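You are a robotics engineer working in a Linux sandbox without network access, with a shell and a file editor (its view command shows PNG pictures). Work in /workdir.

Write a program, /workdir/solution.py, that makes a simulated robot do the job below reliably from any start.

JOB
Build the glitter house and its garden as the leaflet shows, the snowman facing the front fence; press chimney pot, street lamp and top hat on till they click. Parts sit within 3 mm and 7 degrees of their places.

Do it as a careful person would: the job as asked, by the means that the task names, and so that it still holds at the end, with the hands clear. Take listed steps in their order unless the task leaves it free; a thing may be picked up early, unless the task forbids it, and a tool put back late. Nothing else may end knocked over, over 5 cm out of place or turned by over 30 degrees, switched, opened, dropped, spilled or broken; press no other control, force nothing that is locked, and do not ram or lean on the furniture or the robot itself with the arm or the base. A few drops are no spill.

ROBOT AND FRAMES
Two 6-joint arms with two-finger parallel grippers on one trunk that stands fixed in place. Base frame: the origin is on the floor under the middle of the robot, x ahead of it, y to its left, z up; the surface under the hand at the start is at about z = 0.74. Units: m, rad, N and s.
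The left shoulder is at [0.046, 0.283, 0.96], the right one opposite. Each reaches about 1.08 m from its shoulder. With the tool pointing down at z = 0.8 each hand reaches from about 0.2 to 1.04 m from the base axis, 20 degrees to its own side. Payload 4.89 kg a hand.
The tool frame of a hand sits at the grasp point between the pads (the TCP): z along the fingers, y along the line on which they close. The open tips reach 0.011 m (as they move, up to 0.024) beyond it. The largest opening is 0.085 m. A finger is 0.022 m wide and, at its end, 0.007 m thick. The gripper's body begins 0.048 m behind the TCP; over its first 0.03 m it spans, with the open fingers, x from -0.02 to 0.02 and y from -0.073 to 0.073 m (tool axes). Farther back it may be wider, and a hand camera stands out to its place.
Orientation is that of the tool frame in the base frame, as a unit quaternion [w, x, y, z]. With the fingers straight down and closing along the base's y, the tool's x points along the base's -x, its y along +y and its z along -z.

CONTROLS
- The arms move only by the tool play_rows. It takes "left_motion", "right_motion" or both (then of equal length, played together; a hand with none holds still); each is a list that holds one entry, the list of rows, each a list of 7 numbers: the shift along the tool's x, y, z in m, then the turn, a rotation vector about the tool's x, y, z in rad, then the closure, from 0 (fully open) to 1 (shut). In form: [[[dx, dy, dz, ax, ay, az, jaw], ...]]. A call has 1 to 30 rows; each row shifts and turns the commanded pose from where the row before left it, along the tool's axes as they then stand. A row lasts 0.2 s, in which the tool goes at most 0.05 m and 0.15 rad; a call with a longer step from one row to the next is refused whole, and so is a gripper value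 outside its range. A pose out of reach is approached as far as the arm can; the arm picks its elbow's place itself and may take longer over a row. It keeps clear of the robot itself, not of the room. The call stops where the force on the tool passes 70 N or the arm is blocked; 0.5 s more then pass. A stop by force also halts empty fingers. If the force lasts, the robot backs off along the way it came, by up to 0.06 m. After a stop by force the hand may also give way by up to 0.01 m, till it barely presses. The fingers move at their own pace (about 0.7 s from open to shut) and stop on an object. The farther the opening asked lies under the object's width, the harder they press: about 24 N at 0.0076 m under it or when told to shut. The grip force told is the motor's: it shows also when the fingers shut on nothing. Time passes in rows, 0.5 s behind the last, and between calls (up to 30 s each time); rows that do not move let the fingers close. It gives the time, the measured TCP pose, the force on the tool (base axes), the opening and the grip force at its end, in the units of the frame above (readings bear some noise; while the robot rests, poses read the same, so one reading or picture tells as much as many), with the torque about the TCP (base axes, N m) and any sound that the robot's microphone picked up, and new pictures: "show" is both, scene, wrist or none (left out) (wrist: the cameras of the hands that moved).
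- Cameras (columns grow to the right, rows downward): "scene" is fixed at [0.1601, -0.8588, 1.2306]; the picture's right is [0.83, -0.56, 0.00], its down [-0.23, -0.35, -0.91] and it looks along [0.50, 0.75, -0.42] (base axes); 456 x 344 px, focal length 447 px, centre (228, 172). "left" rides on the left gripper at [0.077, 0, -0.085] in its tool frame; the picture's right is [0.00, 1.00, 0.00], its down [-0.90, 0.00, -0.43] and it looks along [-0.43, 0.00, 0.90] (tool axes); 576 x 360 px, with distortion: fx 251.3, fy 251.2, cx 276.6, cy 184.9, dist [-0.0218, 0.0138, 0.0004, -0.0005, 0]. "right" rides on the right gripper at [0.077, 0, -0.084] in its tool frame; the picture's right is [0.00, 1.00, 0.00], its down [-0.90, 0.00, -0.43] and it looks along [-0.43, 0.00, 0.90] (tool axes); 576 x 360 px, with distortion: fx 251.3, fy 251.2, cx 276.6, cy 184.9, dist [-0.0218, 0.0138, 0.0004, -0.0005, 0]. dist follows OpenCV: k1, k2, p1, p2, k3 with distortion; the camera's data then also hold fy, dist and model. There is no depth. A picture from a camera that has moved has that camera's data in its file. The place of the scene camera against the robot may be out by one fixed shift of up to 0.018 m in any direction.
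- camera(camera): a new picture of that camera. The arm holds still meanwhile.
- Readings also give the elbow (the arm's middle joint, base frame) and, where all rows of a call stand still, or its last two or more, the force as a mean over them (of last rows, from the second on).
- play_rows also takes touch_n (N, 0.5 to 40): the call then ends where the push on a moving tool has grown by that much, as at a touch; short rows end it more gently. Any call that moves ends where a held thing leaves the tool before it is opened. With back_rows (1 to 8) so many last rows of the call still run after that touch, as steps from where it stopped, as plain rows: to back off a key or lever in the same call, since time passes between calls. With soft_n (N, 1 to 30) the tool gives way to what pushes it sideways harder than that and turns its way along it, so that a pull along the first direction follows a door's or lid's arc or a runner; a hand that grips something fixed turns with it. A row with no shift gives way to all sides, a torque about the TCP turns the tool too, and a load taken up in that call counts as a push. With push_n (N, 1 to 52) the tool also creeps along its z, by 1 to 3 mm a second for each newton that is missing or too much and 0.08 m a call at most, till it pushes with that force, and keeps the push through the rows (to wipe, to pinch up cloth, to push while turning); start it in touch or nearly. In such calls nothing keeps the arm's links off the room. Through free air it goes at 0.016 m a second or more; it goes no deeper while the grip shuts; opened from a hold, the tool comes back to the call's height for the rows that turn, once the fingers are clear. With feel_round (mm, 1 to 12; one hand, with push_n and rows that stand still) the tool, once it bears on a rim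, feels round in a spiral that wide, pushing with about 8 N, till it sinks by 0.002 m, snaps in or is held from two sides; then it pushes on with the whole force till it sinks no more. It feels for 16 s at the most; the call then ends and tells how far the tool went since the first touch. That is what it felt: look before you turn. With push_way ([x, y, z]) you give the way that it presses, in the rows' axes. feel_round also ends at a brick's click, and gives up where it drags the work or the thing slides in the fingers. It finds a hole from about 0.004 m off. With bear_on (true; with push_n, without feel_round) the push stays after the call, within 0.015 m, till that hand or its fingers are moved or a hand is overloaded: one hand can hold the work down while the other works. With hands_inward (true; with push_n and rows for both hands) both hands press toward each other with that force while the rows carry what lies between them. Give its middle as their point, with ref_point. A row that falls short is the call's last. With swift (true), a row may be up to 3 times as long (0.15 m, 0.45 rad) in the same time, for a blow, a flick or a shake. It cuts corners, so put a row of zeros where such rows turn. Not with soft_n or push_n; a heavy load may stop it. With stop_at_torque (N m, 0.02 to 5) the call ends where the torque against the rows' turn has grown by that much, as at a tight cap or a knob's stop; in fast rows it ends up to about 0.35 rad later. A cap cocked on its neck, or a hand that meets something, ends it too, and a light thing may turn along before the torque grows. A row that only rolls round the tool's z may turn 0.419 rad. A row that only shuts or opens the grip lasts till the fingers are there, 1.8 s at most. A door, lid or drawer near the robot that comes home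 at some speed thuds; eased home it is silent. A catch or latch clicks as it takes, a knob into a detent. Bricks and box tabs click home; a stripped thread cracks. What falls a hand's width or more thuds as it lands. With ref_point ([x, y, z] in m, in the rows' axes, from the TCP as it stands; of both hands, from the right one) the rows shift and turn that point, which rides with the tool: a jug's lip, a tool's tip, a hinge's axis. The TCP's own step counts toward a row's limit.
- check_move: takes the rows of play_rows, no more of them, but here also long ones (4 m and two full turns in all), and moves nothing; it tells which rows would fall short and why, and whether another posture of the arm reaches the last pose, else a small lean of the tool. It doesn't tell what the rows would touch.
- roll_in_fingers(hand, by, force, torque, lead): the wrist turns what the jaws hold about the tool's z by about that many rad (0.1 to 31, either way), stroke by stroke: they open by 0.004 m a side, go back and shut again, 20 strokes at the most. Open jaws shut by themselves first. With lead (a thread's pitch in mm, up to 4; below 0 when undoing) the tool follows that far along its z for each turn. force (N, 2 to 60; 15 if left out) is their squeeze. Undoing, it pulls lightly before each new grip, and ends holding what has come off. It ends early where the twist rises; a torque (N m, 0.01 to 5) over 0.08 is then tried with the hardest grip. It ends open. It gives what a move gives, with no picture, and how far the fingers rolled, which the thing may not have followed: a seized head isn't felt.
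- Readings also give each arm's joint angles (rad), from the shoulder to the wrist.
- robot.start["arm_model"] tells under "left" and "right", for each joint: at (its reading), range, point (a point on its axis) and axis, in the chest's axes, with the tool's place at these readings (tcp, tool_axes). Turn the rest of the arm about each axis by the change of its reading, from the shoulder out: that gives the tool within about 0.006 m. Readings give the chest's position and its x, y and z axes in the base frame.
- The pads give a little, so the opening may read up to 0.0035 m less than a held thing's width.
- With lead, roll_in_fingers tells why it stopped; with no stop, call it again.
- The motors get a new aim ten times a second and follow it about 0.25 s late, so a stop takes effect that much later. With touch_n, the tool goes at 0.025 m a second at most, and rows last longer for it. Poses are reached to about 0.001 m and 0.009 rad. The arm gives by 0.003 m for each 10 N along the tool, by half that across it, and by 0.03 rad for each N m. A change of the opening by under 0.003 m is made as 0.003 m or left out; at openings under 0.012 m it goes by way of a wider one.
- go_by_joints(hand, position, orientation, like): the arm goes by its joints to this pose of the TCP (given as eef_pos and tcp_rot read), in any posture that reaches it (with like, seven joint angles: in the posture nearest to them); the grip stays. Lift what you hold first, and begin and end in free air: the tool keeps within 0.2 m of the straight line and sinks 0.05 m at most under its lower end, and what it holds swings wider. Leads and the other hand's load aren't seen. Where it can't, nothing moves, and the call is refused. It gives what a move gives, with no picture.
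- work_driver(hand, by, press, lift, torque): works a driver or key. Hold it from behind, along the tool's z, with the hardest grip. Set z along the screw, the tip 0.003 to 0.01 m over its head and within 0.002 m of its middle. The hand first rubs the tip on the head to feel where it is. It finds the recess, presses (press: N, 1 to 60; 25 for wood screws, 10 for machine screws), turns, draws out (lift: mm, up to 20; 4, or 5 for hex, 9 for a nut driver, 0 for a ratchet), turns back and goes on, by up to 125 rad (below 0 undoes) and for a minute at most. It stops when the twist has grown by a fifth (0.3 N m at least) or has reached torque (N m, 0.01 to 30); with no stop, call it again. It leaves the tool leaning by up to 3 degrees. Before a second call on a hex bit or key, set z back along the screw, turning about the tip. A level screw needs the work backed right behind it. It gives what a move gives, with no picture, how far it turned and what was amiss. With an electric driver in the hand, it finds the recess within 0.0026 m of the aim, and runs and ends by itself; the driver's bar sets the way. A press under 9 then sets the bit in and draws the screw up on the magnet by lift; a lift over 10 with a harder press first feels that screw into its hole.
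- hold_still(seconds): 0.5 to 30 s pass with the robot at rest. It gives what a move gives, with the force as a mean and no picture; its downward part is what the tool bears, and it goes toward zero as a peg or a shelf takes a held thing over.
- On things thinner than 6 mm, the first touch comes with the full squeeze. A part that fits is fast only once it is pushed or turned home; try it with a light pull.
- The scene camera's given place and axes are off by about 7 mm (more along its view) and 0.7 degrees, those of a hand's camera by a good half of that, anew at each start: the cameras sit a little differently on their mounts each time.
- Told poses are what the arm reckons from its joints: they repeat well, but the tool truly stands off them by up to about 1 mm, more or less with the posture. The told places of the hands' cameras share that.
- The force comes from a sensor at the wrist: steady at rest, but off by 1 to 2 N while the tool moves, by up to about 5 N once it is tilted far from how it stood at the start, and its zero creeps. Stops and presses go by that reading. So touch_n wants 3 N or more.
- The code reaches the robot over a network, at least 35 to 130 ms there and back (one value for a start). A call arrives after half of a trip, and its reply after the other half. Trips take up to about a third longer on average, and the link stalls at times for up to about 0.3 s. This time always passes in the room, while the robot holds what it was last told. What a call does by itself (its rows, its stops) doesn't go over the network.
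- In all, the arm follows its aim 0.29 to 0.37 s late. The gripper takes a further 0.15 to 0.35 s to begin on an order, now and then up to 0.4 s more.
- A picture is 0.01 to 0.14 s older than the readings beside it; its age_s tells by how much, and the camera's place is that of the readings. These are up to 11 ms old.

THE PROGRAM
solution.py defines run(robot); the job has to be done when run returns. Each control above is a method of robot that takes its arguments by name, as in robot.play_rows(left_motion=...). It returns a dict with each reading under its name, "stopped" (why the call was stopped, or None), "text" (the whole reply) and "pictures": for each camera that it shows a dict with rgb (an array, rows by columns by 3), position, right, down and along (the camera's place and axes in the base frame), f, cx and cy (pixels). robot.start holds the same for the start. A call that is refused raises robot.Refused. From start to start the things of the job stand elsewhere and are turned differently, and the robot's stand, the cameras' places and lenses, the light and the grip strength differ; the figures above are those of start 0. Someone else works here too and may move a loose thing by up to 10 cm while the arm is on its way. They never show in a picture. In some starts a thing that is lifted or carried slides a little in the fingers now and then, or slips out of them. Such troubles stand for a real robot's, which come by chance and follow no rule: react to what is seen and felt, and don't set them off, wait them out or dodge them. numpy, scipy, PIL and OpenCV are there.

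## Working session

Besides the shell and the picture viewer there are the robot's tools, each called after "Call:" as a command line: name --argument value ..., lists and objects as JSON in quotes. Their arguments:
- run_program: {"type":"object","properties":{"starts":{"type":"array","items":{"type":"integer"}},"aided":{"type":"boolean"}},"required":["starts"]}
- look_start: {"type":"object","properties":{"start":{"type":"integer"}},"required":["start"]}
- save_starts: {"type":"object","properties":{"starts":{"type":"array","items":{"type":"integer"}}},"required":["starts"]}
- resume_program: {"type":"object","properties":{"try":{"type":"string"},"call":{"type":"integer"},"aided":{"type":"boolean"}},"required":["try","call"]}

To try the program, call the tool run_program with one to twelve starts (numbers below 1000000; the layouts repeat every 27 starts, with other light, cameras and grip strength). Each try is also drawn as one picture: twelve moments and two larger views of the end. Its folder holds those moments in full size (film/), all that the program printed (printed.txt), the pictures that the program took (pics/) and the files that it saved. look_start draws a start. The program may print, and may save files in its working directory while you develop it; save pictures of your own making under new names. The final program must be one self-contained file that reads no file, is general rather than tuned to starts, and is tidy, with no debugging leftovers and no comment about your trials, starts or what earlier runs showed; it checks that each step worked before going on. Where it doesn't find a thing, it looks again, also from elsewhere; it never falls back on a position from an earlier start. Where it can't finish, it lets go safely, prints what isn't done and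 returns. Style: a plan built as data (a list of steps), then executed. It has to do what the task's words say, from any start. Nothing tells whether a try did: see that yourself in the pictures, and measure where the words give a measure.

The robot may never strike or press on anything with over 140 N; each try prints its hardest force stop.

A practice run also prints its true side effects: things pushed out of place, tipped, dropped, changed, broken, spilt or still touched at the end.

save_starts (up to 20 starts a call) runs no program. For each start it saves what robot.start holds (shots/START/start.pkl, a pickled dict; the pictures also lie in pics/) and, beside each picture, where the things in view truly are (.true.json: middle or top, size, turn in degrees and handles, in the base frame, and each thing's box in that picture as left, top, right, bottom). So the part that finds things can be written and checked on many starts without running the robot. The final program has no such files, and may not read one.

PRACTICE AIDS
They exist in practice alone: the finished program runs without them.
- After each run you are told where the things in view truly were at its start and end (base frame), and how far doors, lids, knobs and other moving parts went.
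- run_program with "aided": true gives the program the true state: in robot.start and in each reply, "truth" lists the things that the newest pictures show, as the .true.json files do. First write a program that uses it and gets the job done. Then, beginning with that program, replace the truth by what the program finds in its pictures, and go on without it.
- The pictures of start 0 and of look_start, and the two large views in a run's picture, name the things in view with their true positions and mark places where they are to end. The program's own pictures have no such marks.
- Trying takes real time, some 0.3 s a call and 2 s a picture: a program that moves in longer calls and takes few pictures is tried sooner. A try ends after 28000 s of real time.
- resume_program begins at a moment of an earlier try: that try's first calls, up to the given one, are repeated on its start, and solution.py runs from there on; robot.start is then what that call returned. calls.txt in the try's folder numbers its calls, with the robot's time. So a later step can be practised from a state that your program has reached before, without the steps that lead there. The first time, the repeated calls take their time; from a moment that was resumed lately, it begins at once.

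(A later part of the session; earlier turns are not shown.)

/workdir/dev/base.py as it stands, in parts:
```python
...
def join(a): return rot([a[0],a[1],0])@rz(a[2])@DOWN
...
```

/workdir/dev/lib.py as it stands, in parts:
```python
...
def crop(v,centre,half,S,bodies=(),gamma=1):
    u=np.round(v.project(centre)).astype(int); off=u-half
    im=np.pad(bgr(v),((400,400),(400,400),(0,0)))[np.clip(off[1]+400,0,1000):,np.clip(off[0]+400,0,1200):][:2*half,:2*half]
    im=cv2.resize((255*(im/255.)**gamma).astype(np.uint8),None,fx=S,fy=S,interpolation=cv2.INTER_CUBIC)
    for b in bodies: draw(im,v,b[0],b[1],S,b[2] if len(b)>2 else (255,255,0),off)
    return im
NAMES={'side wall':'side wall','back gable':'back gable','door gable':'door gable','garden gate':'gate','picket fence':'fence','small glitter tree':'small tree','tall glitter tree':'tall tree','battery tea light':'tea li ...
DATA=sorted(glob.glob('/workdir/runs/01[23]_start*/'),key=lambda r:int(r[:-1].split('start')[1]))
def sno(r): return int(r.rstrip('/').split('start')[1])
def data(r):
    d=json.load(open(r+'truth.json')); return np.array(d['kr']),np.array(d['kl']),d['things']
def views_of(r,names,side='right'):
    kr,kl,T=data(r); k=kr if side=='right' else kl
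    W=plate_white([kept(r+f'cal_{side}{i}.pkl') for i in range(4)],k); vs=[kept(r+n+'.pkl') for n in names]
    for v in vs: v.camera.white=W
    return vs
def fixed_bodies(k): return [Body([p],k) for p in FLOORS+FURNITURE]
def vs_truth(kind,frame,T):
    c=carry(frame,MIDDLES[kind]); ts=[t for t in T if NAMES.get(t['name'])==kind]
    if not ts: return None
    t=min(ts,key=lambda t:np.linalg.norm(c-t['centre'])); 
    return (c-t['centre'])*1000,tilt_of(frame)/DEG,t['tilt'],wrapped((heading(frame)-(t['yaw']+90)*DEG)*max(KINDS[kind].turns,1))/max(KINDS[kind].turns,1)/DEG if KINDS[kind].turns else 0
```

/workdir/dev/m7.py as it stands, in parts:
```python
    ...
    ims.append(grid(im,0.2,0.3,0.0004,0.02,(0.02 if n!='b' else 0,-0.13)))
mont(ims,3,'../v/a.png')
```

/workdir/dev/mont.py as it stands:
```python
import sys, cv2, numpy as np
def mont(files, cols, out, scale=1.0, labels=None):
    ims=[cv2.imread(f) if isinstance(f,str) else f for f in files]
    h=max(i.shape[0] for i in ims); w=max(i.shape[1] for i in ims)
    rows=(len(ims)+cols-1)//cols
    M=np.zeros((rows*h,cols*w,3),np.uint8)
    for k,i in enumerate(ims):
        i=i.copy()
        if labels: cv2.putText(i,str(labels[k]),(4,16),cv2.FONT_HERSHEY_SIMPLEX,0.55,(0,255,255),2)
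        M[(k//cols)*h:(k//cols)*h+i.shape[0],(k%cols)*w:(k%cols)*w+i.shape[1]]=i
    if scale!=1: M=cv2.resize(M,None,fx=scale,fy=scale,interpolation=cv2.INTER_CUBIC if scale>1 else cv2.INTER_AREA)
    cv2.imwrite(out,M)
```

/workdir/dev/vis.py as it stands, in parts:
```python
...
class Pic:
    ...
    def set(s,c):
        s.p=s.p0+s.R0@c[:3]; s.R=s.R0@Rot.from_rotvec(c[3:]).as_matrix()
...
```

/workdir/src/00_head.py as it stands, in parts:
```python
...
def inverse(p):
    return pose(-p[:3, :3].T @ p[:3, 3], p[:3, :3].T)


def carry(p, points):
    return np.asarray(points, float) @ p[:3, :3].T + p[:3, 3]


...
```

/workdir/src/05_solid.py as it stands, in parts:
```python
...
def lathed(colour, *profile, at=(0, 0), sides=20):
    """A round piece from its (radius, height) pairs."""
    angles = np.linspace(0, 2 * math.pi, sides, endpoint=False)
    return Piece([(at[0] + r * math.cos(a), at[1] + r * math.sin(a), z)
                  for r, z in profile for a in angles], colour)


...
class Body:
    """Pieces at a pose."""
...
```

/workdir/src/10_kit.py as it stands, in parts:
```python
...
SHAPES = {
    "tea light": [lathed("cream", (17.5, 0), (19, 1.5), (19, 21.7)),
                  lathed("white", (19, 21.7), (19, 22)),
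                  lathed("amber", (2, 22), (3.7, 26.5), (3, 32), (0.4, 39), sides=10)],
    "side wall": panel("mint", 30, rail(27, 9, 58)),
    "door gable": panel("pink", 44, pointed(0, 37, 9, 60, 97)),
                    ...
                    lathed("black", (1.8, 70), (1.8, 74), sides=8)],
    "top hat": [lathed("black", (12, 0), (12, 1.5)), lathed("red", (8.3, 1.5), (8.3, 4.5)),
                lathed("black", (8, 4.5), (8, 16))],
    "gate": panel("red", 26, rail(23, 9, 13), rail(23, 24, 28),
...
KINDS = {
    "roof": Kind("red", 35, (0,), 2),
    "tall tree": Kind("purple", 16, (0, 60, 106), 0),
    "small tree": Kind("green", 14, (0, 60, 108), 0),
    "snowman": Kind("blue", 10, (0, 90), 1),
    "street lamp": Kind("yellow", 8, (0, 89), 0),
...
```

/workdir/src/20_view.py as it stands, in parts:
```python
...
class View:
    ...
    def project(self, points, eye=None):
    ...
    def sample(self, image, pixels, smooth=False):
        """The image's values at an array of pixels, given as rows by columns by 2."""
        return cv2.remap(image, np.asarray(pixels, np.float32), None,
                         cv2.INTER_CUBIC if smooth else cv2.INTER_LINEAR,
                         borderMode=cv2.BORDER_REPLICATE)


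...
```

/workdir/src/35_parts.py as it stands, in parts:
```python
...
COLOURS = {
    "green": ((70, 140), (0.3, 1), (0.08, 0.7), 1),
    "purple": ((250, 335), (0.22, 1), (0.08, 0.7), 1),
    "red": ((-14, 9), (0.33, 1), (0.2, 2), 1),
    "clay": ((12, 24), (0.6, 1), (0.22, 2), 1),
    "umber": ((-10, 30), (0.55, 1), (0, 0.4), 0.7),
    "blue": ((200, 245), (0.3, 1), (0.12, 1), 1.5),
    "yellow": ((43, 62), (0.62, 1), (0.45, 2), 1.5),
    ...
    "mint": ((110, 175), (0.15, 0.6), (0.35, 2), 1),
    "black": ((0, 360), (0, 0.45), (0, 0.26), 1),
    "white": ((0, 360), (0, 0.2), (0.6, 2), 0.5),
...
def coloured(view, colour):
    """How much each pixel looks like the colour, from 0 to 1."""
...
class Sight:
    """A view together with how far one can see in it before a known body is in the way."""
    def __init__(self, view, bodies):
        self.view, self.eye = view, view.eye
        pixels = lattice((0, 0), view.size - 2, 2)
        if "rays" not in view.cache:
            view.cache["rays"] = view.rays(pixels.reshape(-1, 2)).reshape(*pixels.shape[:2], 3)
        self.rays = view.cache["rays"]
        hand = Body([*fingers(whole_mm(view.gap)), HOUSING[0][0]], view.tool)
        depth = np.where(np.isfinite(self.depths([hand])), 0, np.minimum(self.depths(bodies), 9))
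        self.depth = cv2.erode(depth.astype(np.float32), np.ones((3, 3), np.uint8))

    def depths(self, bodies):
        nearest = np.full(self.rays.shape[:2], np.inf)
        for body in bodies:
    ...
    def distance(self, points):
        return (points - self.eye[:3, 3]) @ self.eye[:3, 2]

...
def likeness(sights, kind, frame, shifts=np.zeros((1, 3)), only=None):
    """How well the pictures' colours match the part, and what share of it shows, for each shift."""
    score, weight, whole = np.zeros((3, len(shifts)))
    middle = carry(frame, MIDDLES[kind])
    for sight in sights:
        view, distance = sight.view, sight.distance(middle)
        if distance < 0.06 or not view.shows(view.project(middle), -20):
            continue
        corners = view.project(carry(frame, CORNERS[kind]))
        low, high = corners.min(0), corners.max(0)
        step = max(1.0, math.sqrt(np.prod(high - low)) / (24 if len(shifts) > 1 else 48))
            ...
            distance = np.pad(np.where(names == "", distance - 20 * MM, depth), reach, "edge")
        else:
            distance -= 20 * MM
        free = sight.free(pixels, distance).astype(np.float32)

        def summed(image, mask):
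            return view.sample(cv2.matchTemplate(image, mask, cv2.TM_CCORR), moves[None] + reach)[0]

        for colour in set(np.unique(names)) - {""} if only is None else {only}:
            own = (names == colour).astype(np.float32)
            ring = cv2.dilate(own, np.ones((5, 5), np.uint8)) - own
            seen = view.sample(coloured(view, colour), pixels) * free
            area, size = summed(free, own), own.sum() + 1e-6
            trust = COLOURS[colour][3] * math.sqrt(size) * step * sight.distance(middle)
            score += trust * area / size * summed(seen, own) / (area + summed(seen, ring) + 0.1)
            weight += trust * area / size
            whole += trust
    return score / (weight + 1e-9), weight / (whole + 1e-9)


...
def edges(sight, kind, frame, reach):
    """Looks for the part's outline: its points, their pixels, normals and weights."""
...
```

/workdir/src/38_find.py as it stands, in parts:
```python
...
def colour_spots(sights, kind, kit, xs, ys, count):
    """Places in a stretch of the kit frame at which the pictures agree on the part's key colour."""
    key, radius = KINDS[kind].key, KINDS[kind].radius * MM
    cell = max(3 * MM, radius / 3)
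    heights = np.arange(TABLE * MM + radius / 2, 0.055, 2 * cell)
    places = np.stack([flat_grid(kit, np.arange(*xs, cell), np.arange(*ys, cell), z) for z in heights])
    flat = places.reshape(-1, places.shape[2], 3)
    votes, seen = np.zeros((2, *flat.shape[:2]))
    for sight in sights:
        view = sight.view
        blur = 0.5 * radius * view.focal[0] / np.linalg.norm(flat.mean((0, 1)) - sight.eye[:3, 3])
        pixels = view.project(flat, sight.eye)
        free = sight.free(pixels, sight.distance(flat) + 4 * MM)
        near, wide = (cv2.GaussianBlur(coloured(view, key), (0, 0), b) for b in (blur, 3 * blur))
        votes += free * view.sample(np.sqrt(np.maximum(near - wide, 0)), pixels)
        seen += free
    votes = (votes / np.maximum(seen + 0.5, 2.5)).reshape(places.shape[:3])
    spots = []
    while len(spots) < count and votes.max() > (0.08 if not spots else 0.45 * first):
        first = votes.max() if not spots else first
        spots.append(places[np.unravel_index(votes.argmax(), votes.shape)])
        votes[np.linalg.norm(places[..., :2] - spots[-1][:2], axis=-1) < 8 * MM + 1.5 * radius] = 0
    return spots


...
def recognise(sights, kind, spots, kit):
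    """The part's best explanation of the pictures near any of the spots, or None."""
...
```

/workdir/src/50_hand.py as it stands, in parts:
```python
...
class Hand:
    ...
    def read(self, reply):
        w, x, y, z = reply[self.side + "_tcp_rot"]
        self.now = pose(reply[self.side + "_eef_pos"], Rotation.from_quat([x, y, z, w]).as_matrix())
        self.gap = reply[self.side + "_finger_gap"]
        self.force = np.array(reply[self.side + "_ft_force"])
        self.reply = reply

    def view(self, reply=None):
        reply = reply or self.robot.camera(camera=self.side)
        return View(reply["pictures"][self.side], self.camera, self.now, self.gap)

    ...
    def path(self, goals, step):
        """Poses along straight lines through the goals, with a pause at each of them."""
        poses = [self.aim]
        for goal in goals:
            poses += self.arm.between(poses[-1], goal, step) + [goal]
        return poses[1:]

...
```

View /workdir/v/a.png

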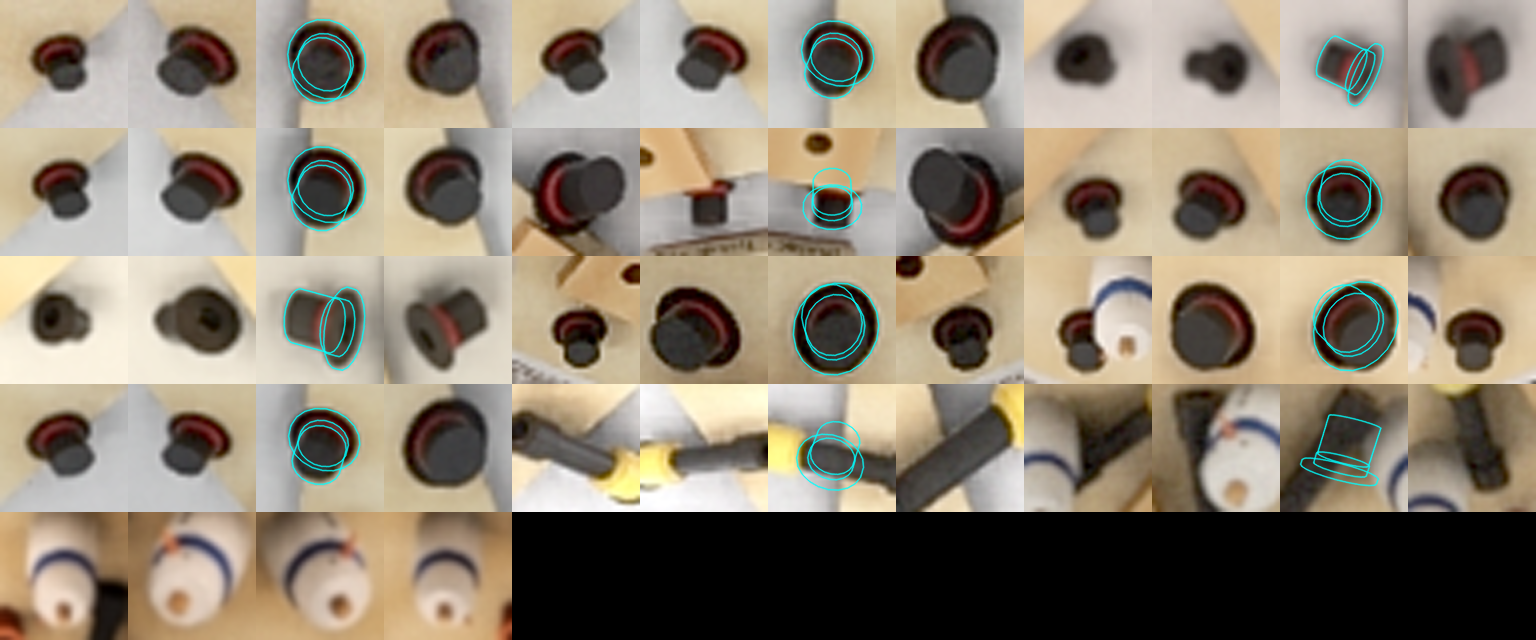

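```bash
cd /workdir && python3 - <<'E'
s=open('src/35_parts.py').read()
s=s.replace('"blue": ((200, 245), (0.3, 1), (0.12, 1), 1.5)','"blue": ((200, 265), (0.2, 1), (0.12, 0.8), 1.5)')
s=s.replace('"black": ((0, 360), (0, 0.45), (0, 0.26), 1)','"black": ((0, 360), (0, 0.42), (0, 0.33), 1)')
s=s.replace('''        for colour in set(np.unique(names)) - {""} if only is None else {only}:
            own = (names == colour).astype(np.float32)
            ring = cv2.dilate(own, np.ones((5, 5), np.uint8)) - own
            seen = view.sample(coloured(view, colour), pixels) * free
            area, size = summed(free, own), own.sum() + 1e-6
            trust = COLOURS[colour][3] * math.sqrt(size) * step * sight.distance(middle)
            score += trust * area / size * summed(seen, own) / (area + summed(seen, ring) + 0.1)
            weight += trust * area / size
            whole += trust
    return score / (weight + 1e-9), weight / (whole + 1e-9)
''','''        body = (names != "").astype(np.float32)
        share = summed(free, body) / (body.sum() + 1e-6)
        shown.append(share)
        for colour in [only] if only else {piece.colour for piece in SHAPES[kind]}:
            own = (names == colour).astype(np.float32)
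            around = np.maximum(cv2.dilate(own, np.ones((5, 5), np.uint8)), body) - own
            seen = view.sample(coloured(view, colour), pixels) * free
            union = np.maximum(summed(free, own) + summed(seen, around), 0) + 0.01
            trust = COLOURS[colour][3] * np.sqrt(union) * step * sight.distance(middle)
            score += trust * summed(seen, own) / union
            weight += trust
    return score / (weight + 1e-9), np.mean(shown or [0 * score], 0)
''').replace("score, weight, whole = np.zeros((3, len(shifts)))","score, weight, shown = *np.zeros((2, len(shifts))), []")
s=s.replace('''        self.depth = cv2.erode(depth.astype(np.float32), np.ones((3, 3), np.uint8))
''','''        self.depth = cv2.erode(depth.astype(np.float32), np.ones((3, 3), np.uint8))
        parts = [body for body in bodies if body.pieces[0].colour]
        self.unclaimed = cv2.resize(np.isinf(self.depths(parts)).astype(np.float32), tuple(view.size))
''')
open('src/35_parts.py','w').write(s)
s=open('src/38_find.py').read()
s=s.replace('''        near, wide = (cv2.GaussianBlur(coloured(view, key), (0, 0), b) for b in (blur, 3 * blur))
''','''        patches = coloured(view, key) * cv2.erode(sight.unclaimed, np.ones((3, 3), np.uint8))
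        near, wide = (cv2.GaussianBlur(patches, (0, 0), b) for b in (blur, 3 * blur))
        free &= view.sample(sight.unclaimed, pixels) > 0.5
''')
open('src/38_find.py','w').write(s)
s=open('src/10_kit.py').read()
s=s.replace('''lathed("red", (8.3, 1.5), (8.3, 4.5)),
                lathed("black", (8, 4.5), (8, 16))''','''lathed("red", (8.3, 1.5), (8.3, 5.3)),
                lathed("black", (8, 5.3), (8, 16))''')
open('src/10_kit.py','w').write(s)
E
cd dev; cat > s2.py <<'E'
from lib import *
from multiprocessing import Pool
cv2.setNumThreads(1)
def one(r):
    kr,kl,T=data(r); F=pickle.load(open(r+'found.pkl','rb')); out=[]; t0=time.time()
    for l in open(r+'log.txt'):
        if not l.startswith('IDX'): continue
        n,nm,c=json.loads(l[4:]); kind=NAMES[nm]; names=[f'close{n}_{k}' for k in (0,1) if os.path.exists(r+f'close{n}_{k}.pkl')]
        i=min([i for i,(k,f) in enumerate(F) if k==kind],key=lambda i:np.linalg.norm(F[i][1][:3,3]-c))
        B=fixed_bodies(kr)+[Body(SHAPES[k],f) for j,(k,f) in enumerate(F) if j!=i]
        S=[Sight(v,B) for v in views_of(r,names)]; x,y,_=carry(inverse(kr),c)
        f=recognise(S,kind,colour_spots(S,kind,kr,(x-.05,x+.05),(y-.05,y+.05),1),kr)
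        if f is None: out.append(kind+' NONE'); continue
        e=vs_truth(kind,f.frame,T)
        out.append('%s %.2f %.1f %.1f %.1f'%(kind[:4],f.score,*e[0])+(' t%d/%d'%(e[1],e[2]) if e[1]>0.5 or e[2] else '')+(' y%.1f'%e[3] if KINDS[kind].turns else ''))
    return '%d %.0fs '%(sno(r),time.time()-t0)+'|'.join(out)
if __name__=='__main__':
    sel=[r for r in DATA if len(sys.argv)<2 or str(sno(r)) in sys.argv[1:]]
    with Pool(2) as p:
        for o in p.imap(one,sel): print(o,flush=True)
E
export OMP_NUM_THREADS=1 OPENBLAS_NUM_THREADS=1; python3 s1.py | sed 's/array//'; python3 s2.py
```

```text
0 13s roof 0.67|tree 0.67|tree 0.75|tree 0.74|snow 0.44|lamp 0.62 t83|ligh 0.55|pot 0.34 BAD(([-1., -1.,  0.]), 180, 0, 0)|hat 0.54 t0
1 12s roof 0.67|tree 0.77|tree 0.71|tree 0.65|snow 0.47|lamp 0.65 t82|ligh 0.54|pot 0.48 BAD(([ 0., -0.,  1.]), 177, 0, 0)|hat 0.52 t0
2 12s roof 0.59|tree 0.66|tree 0.71|tree 0.67|snow 0.32|lamp 0.59 t88|ligh 0.41|pot 0.44 BAD(([0., 1., 0.]), 180, 0, 0)|hat 0.61 t101
3 12s roof 0.69|tree 0.80|tree 0.74|tree 0.71|snow 0.47|lamp 0.64 t100|ligh 0.55|pot 0.55|hat 0.56 t0
4 11s roof 0.76|tree 0.77|tree 0.74|tree 0.69|snow 0.48|lamp 0.64 t88|ligh 0.58|pot 0.42 BAD(([ 0., -0.,  1.]), 180, 0, 0)|hat 0.33 t104
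8 13s roof 0.74|tree 0.71|tree 0.78|tree 0.67|snow 0.42|lamp 0.60 t81|ligh 0.47|pot 0.43 BAD(([ 0., -0.,  0.]), 180, 0, 0)|hat 0.42 t0
9 11s roof 0.65|tree 0.76|tree 0.75|tree 0.75|snow 0.40|lamp 0.51 t88|ligh 0.48|pot 0.49 BAD(([ 2., -1.,  1.]), 180, 0, 0)|hat 0.71 t102
11 11s roof 0.69|tree 0.76|tree 0.77|tree 0.74|snow 0.47|lamp 0.61 t88|ligh 0.60|pot 0.58|hat 0.52 t0
12 11s roof 0.68|tree 0.75|tree 0.69|tree 0.68|snow 0.48|lamp 0.61 t88|ligh 0.56|pot 0.44 BAD(([-1., -0., -0.]), 180, 0, 0)|hat 0.47 t0
16 12s roof 0.81|tree 0.75|tree 0.78|tree 0.77|snow 0.47|lamp 0.70 t89|ligh 0.54|pot 0.42 BAD(([2., 0., 1.]), 180, 0, 0)|hat 0.52 t0
20 11s roof 0.67|tree 0.73|tree 0.75|tree 0.69|snow 0.48 BAD(([-1., -0.,  1.]), 0, 0, -20)|lamp 0.57 t98|ligh 0.47|pot 0.58 BAD(array([-0., -1.,  0.]), 180, 0, 0)|hat 0.37 t179
22 11s roof 0.65|tree 0.69|tree 0.71|tree 0.65|snow 0.39|lamp 0.55 t89|ligh 0.51|pot 0.48 BAD(([ 0., -1.,  1.]), 180, 0, 0)|hat 0.39 t104
0 5s smal 0.82 -0.2 0.4 -1.3 t0/0|smal 0.79 0.4 -0.1 -1.5 t0/0|tall 0.66 -0.0 0.1 -0.7 t62/63|chim 0.45 0.2 -0.1 0.3|snow 0.63 -0.0 0.2 0.6 y-0.5|roof 0.57 0.3 0.1 0.1 y0.6|tea  0.73 -0.0 0.0 -0.4
1 5s smal 0.60 0.3 -0.3 -1.3 t108/108|tall 0.75 0.3 -1.3 -1.8|smal 0.81 0.1 -0.7 -1.5|chim 0.55 -0.2 -0.8 -0.2|snow 0.63 -0.0 -0.9 0.1 y-0.1|roof 0.57 0.1 -1.0 -0.4 y0.4|tea  0.74 -0.2 -0.8 -0.9
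2 4s smal 0.79 -0.7 0.6 -1.2|smal 0.76 -0.6 0.8 -0.7|tall 0.67 -0.5 0.8 -0.9 t1/0|chim 0.55 -0.7 0.6 0.3|snow 0.61 -0.8 0.7 0.7 y-0.2|roof 0.54 -0.6 0.7 0.2 y1.1|tea  0.69 -0.9 0.5 -0.4
3 5s chim 0.69 -0.0 1.0 -0.7 t179/180|tall 0.78 0.1 0.5 -1.1|smal 0.80 -0.1 0.6 -1.1 t0/0|snow 0.66 -0.1 0.4 0.8 y-0.5|roof 0.58 0.2 0.5 0.3 y0.5|smal 0.81 0.1 0.5 -1.1|tea  0.73 -0.2 0.5 -0.2
4 4s smal 0.79 -0.2 -1.0 -0.9|tall 0.83 0.4 -1.2 -1.2 t0/0|smal 0.77 -0.3 -1.0 -0.6|snow 0.63 -0.2 -0.9 1.0 y0.4|roof 0.63 0.1 -1.1 0.5 y0.8|tea  0.74 -0.5 -0.9 0.0|chim 0.60 -0.3 -0.8 0.7
8 4s smal 0.78 -0.3 -0.3 -1.7|tall 0.70 -0.5 -0.2 -1.4 t0/0|chim 0.55 -0.4 -0.1 0.2|smal 0.72 -0.1 -0.5 0.1 t108/108|snow 0.54 -0.3 -0.2 0.6 y131.6|roof 0.44 1.1 0.6 0.1 y3.2|tea  0.70 -0.6 -0.4 -1.5
9 4s tall 0.77 1.5 -0.4 -1.4 t0/0|chim 0.56 1.0 -0.8 0.7|smal 0.83 1.1 -0.3 -1.1 t0/0|snow 0.62 1.3 -0.3 1.1 y-0.8|roof 0.58 1.3 -0.6 0.6 y0.9|tea  0.67 1.0 -0.4 0.1|smal 0.82 1.4 -0.2 -1.1 t0/0
11 5s chim 0.67 -1.1 0.9 1.1 t96/90|smal 0.84 -0.6 0.4 -0.9|tall 0.76 -0.4 0.6 -1.2 t0/0|smal 0.79 -0.5 0.7 -0.6 t0/0|snow 0.58 -0.7 0.7 1.3 y-0.1|roof 0.61 -0.3 0.7 0.8 y-0.3|tea  0.75 -0.7 0.4 -0.6
12 4s smal 0.78 -0.3 0.5 -0.4 t108/108|smal 0.72 -0.6 1.1 -0.4 t108/108|chim 0.52 0.0 0.5 -0.3|tall 0.72 -0.2 0.8 -0.9|snow 0.63 0.2 0.5 0.1 y0.5|roof 0.60 0.1 0.6 -0.4 y1.0|tea  0.74 -0.4 0.6 -0.9
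16 5s tall 0.75 1.3 -0.1 -1.3 t0/0|smal 0.80 1.2 -0.4 -1.6 t0/0|snow 0.64 1.3 -0.1 0.3 y-0.1|roof 0.65 -0.0 -0.1 1.3 t3/6 y0.2|tea  0.73 0.9 -0.2 -0.1|chim 0.54 1.3 -0.3 0.6|smal 0.81 1.3 -0.1 -1.0 t0/0
20 4s chim 0.48 -0.6 0.5 0.3|smal 0.82 -0.7 -0.1 -1.2|tall 0.80 -0.4 0.0 -1.2|snow 0.59 -0.7 0.0 0.6 y0.2|roof 0.58 -0.5 -0.1 0.1 y0.2|tea  0.69 -0.8 -0.2 -0.4|smal 0.81 -0.7 -0.3 -1.4
22 5s tall 0.74 0.2 -0.9 -1.1 t0/0|smal 0.81 -0.1 -0.8 -1.1|smal 0.68 -0.1 -0.3 1.0 t108/108|chim 0.54 -0.3 -0.7 1.1|snow 0.58 -0.3 -0.9 1.5 y-0.8|roof 0.56 -0.1 -0.8 1.0 y0.9|tea  0.72 -0.0 -0.6 -0.5
```

```bash
cd /workdir/dev; cat > m8.py <<'E'
from lib import *
ims=[]
for s,name,half in ((8,'glitter roof',150),(16,'glitter roof',150),(12,'small glitter tree',60),(11,'tall glitter tree',60)):
    r=[x for x in DATA if sno(x)==s][0]; kr,kl,T=data(r); F=pickle.load(open(r+'found.pkl','rb'))
    for l in open(r+'log.txt'):
        if not l.startswith('IDX'): continue
        n,nm,c=json.loads(l[4:]); kind=NAMES[nm]
        if nm!=name: continue
        i=min([i for i,(k,f) in enumerate(F) if k==kind],key=lambda i:np.linalg.norm(F[i][1][:3,3]-c))
        B=fixed_bodies(kr)+[Body(SHAPES[k],f) for j,(k,f) in enumerate(F) if j!=i]
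        S=[Sight(v,B) for v in views_of(r,[f'close{n}_{k}' for k in (0,1)])]; x,y,_=carry(inverse(kr),c)
        f=recognise(S,kind,colour_spots(S,kind,kr,(x-.05,x+.05),(y-.05,y+.05),1),kr)
        for si in S:
            v=si.view; Z=210/half; im=crop(v,np.array(c),half,Z,[(SHAPES[kind],f.frame)],0.7); off=np.round(v.project(np.array(c))).astype(int)-half
            P,px,nn,w=edges(si,kind,f.frame,3)
            for p,ww in zip(px,w): cv2.circle(im,tuple(np.round((p-off+.5)*Z-.5).astype(int)),1,(0,int(255*ww),int(255*(1-ww))),-1)
            ims.append(im)
        break
mont(ims,4,'../v/a.png')
E
python3 m8.py
```

```text
(no output)
```

View /workdir/v/a.png

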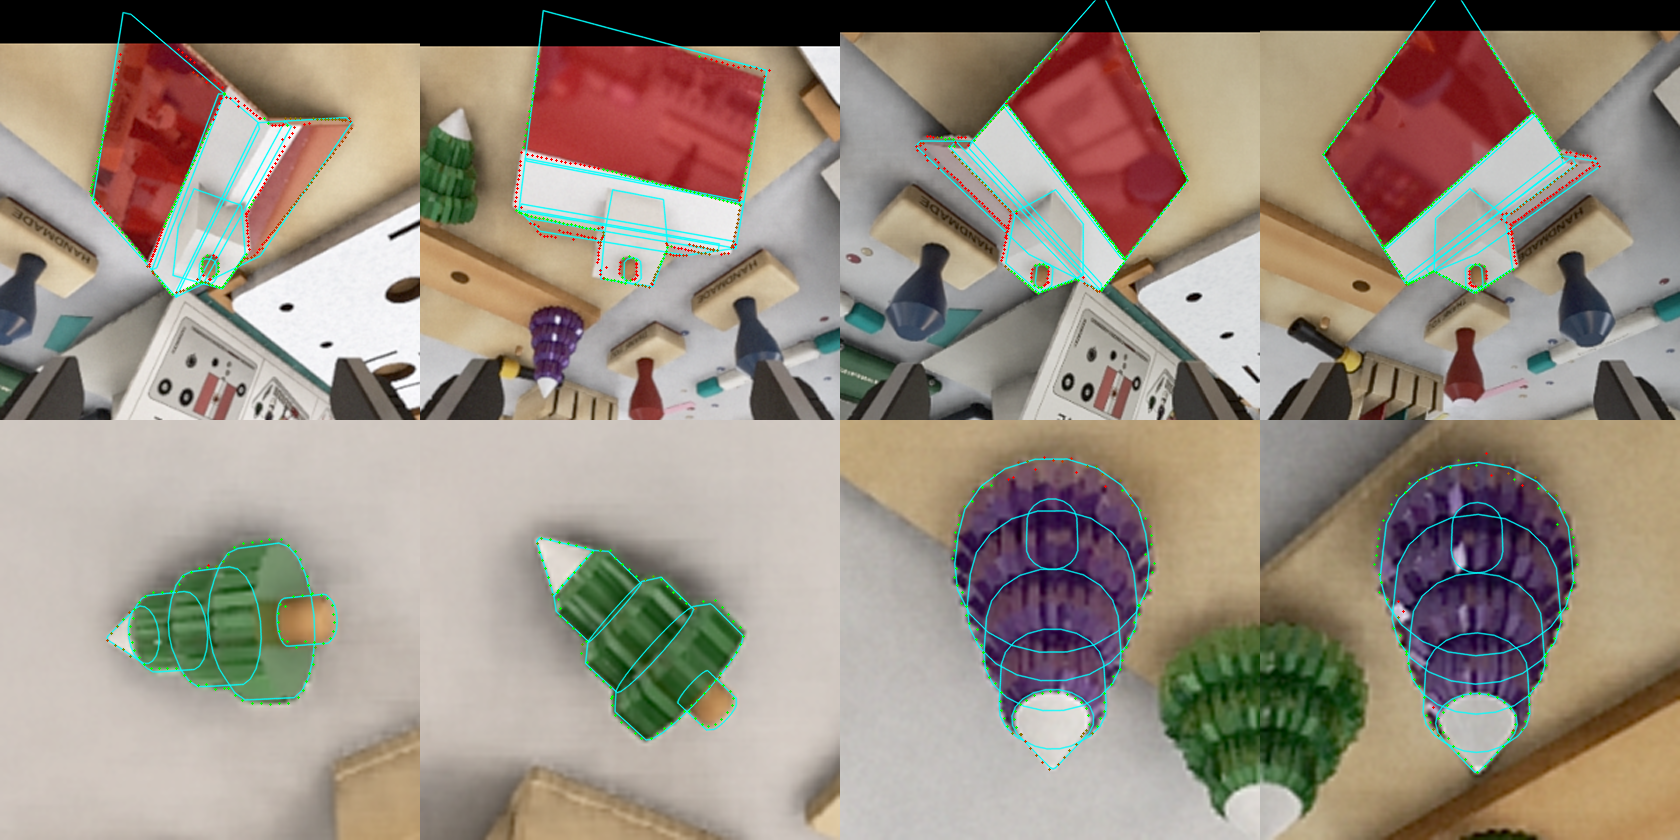

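```bash
cd /workdir && wc -l src/*.py dev/*.py && cat src/00_head.py src/05_solid.py
```

```text
   93 src/00_head.py
   86 src/05_solid.py
  119 src/10_kit.py
   48 src/15_gripper.py
   76 src/20_view.py
  129 src/30_plate.py
  213 src/35_parts.py
   93 src/38_find.py
  155 src/50_hand.py
   67 dev/base.py
   31 dev/c1.py
   59 dev/lib.py
   13 dev/logtail.py
   13 dev/m1.py
   12 dev/m2.py
   17 dev/m3.py
   18 dev/m4.py
   10 dev/m5.py
    4 dev/m6.py
   10 dev/m7.py
   19 dev/m8.py
   12 dev/mont.py
   20 dev/plate0.py
   48 dev/plate1.py
   20 dev/s1.py
   20 dev/s2.py
    9 dev/t2.py
    6 dev/t3.py
   16 dev/t_plate.py
   40 dev/vis.py
   27 dev/x1.py
   49 dev/x2.py
   17 dev/x3.py
   13 dev/x4.py
   42 dev/x5.py
 1624 total
"""Builds the glitter house and its garden, step by step as the leaflet shows.

Lengths are in metres, apart from the tables that describe the kit and the hand, which are in
millimetres. A pose is a 4 x 4 matrix. The kit frame lies in the middle of the base plate's top,
with x toward the back of the garden and z up.
"""
import functools
import math
from collections import namedtuple

import cv2
import numpy as np
from scipy.ndimage import map_coordinates
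from scipy.optimize import least_squares
from scipy.spatial import ConvexHull
from scipy.spatial.transform import Rotation

MM = 0.001
DEG = math.pi / 180
UP = np.array([0.0, 0.0, 1.0])
DOWN = np.diag([-1.0, 1.0, -1.0])


class Trouble(Exception):
    """Something did not work as planned; the step may be tried again."""


# ---------------------------------------------------------------------------- geometry

def unit(v):
    v = np.asarray(v, float)
    return v / np.maximum(np.linalg.norm(v, axis=-1, keepdims=True), 1e-12)


def turn(vector):
    return cv2.Rodrigues(np.asarray(vector, float))[0]


def turn_vector(matrix):
    return Rotation.from_matrix(matrix).as_rotvec()


def yawed(angle):
    return turn([0, 0, angle])


def pitched(angle):
    return turn([0, angle, 0])


def pose(place=(0, 0, 0), axes=np.eye(3)):
    result = np.eye(4)
    result[:3, :3], result[:3, 3] = axes, place
    return result


def inverse(p):
    return pose(-p[:3, :3].T @ p[:3, 3], p[:3, :3].T)


def carry(p, points):
    return np.asarray(points, float) @ p[:3, :3].T + p[:3, 3]


def shifted(p, by):
    return pose(p[:3, 3] + by, p[:3, :3])


def raised(p, by):
    return shifted(p, UP * by)


def nudged(p, change):
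    """The pose shifted and turned by six numbers in its own axes."""
    return p @ pose(change[:3], turn(change[3:6]))


def heading(p):
    return math.atan2(p[1, 0], p[0, 0])


def wrapped(angle):
    return (angle + math.pi) % (2 * math.pi) - math.pi


def angle_between(a, b):
    return math.acos(np.clip(unit(a) @ unit(b), -1, 1))


def swing(a, b):
    """The rotation vector of the shortest turn that brings direction a to b."""
    return unit(np.cross(a, b)) * angle_between(a, b)


# ---------------------------------------------------------------------------- solids

class Piece:
    """A convex solid of one colour, made from corners given in millimetres."""

    def __init__(self, corners, colour=None):
        corners = np.asarray(corners, float) * MM
        hull = ConvexHull(corners)
        self.corners, self.colour = corners[hull.vertices], colour
        self.planes = hull.equations[np.unique(hull.equations.round(6), axis=0, return_index=True)[1]]
        self.faces = corners[hull.simplices]

    def distance(self, points):
        """About how far the points lie outside; negative inside."""
        return (points @ self.planes[:, :3].T + self.planes[:, 3]).max(1)

    def hit(self, origin, rays):
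        """How many ray lengths away each ray enters the piece; infinite for a miss."""
        height = self.planes[:, :3] @ origin + self.planes[:, 3]
        slope = rays @ self.planes[:, :3].T
        slope[slope == 0] = 1e-12
        at = -height / slope
        enter = np.where(slope < 0, at, 0).max(1)
        leave = np.where(slope > 0, at, np.inf).min(1)
        return np.where(enter < leave, enter, np.inf)

    def skin(self, spacing):
        """Points all over the surface."""
        points = [self.corners]
        for a, b, c in self.faces:
            count = math.ceil(2 * max(map(np.linalg.norm, (b - a, c - a, c - b))) / spacing)
            i, j = np.triu_indices(count + 1)
            points.append(a + np.outer(i / count, b - a) + np.outer(1 - j / count, c - a))
        points = np.vstack(points[1:])
        thinned = np.unique(np.round(points / spacing), axis=0, return_index=True)[1]
        return np.vstack([self.corners, points[thinned]])


def box(xs, ys, zs, colour=None):
    return Piece([(x, y, z) for x in xs for y in ys for z in zs], colour)


def slab(xs, outline, colour=None):
    """An outline in y and z, drawn out along x."""
    return Piece([(x, y, z) for x in xs for y, z in outline], colour)


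def lathed(colour, *profile, at=(0, 0), sides=20):
    """A round piece from its (radius, height) pairs."""
    angles = np.linspace(0, 2 * math.pi, sides, endpoint=False)
    return Piece([(at[0] + r * math.cos(a), at[1] + r * math.sin(a), z)
                  for r, z in profile for a in angles], colour)


def first_hits(pieces, frame, origin, rays):
    """For each ray the index of the piece that it meets first (or -1), and how far away."""
    local = inverse(frame)
    origin, rays = carry(local, origin), rays @ local[:3, :3].T
    depths = np.array([piece.hit(origin, rays) for piece in pieces])
    nearest = depths.min(0)
    return np.where(np.isfinite(nearest), depths.argmin(0), -1), nearest


class Body:
    """Pieces at a pose."""

    def __init__(self, pieces, frame):
        self.pieces, self.frame = pieces, frame
        corners = carry(frame, np.vstack([piece.corners for piece in pieces]))
        self.low, self.high = corners.min(0), corners.max(0)


def clearance(points, bodies, limit):
    """The least distance from the points to any of the bodies, up to a limit."""
    least, low, high = limit, points.min(0), points.max(0)
    for body in bodies:
        if np.all(low < body.high + least) and np.all(high > body.low - least):
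            near = points[points[:, 2] < body.high[2] + least]
            near = near[np.all((near > body.low - least) & (near < body.high + least), 1)]
            if len(near):
                local = carry(inverse(body.frame), near)
                least = min(least, *(piece.distance(local).min() for piece in body.pieces))
        if least <= 0:
            break
    return least
```

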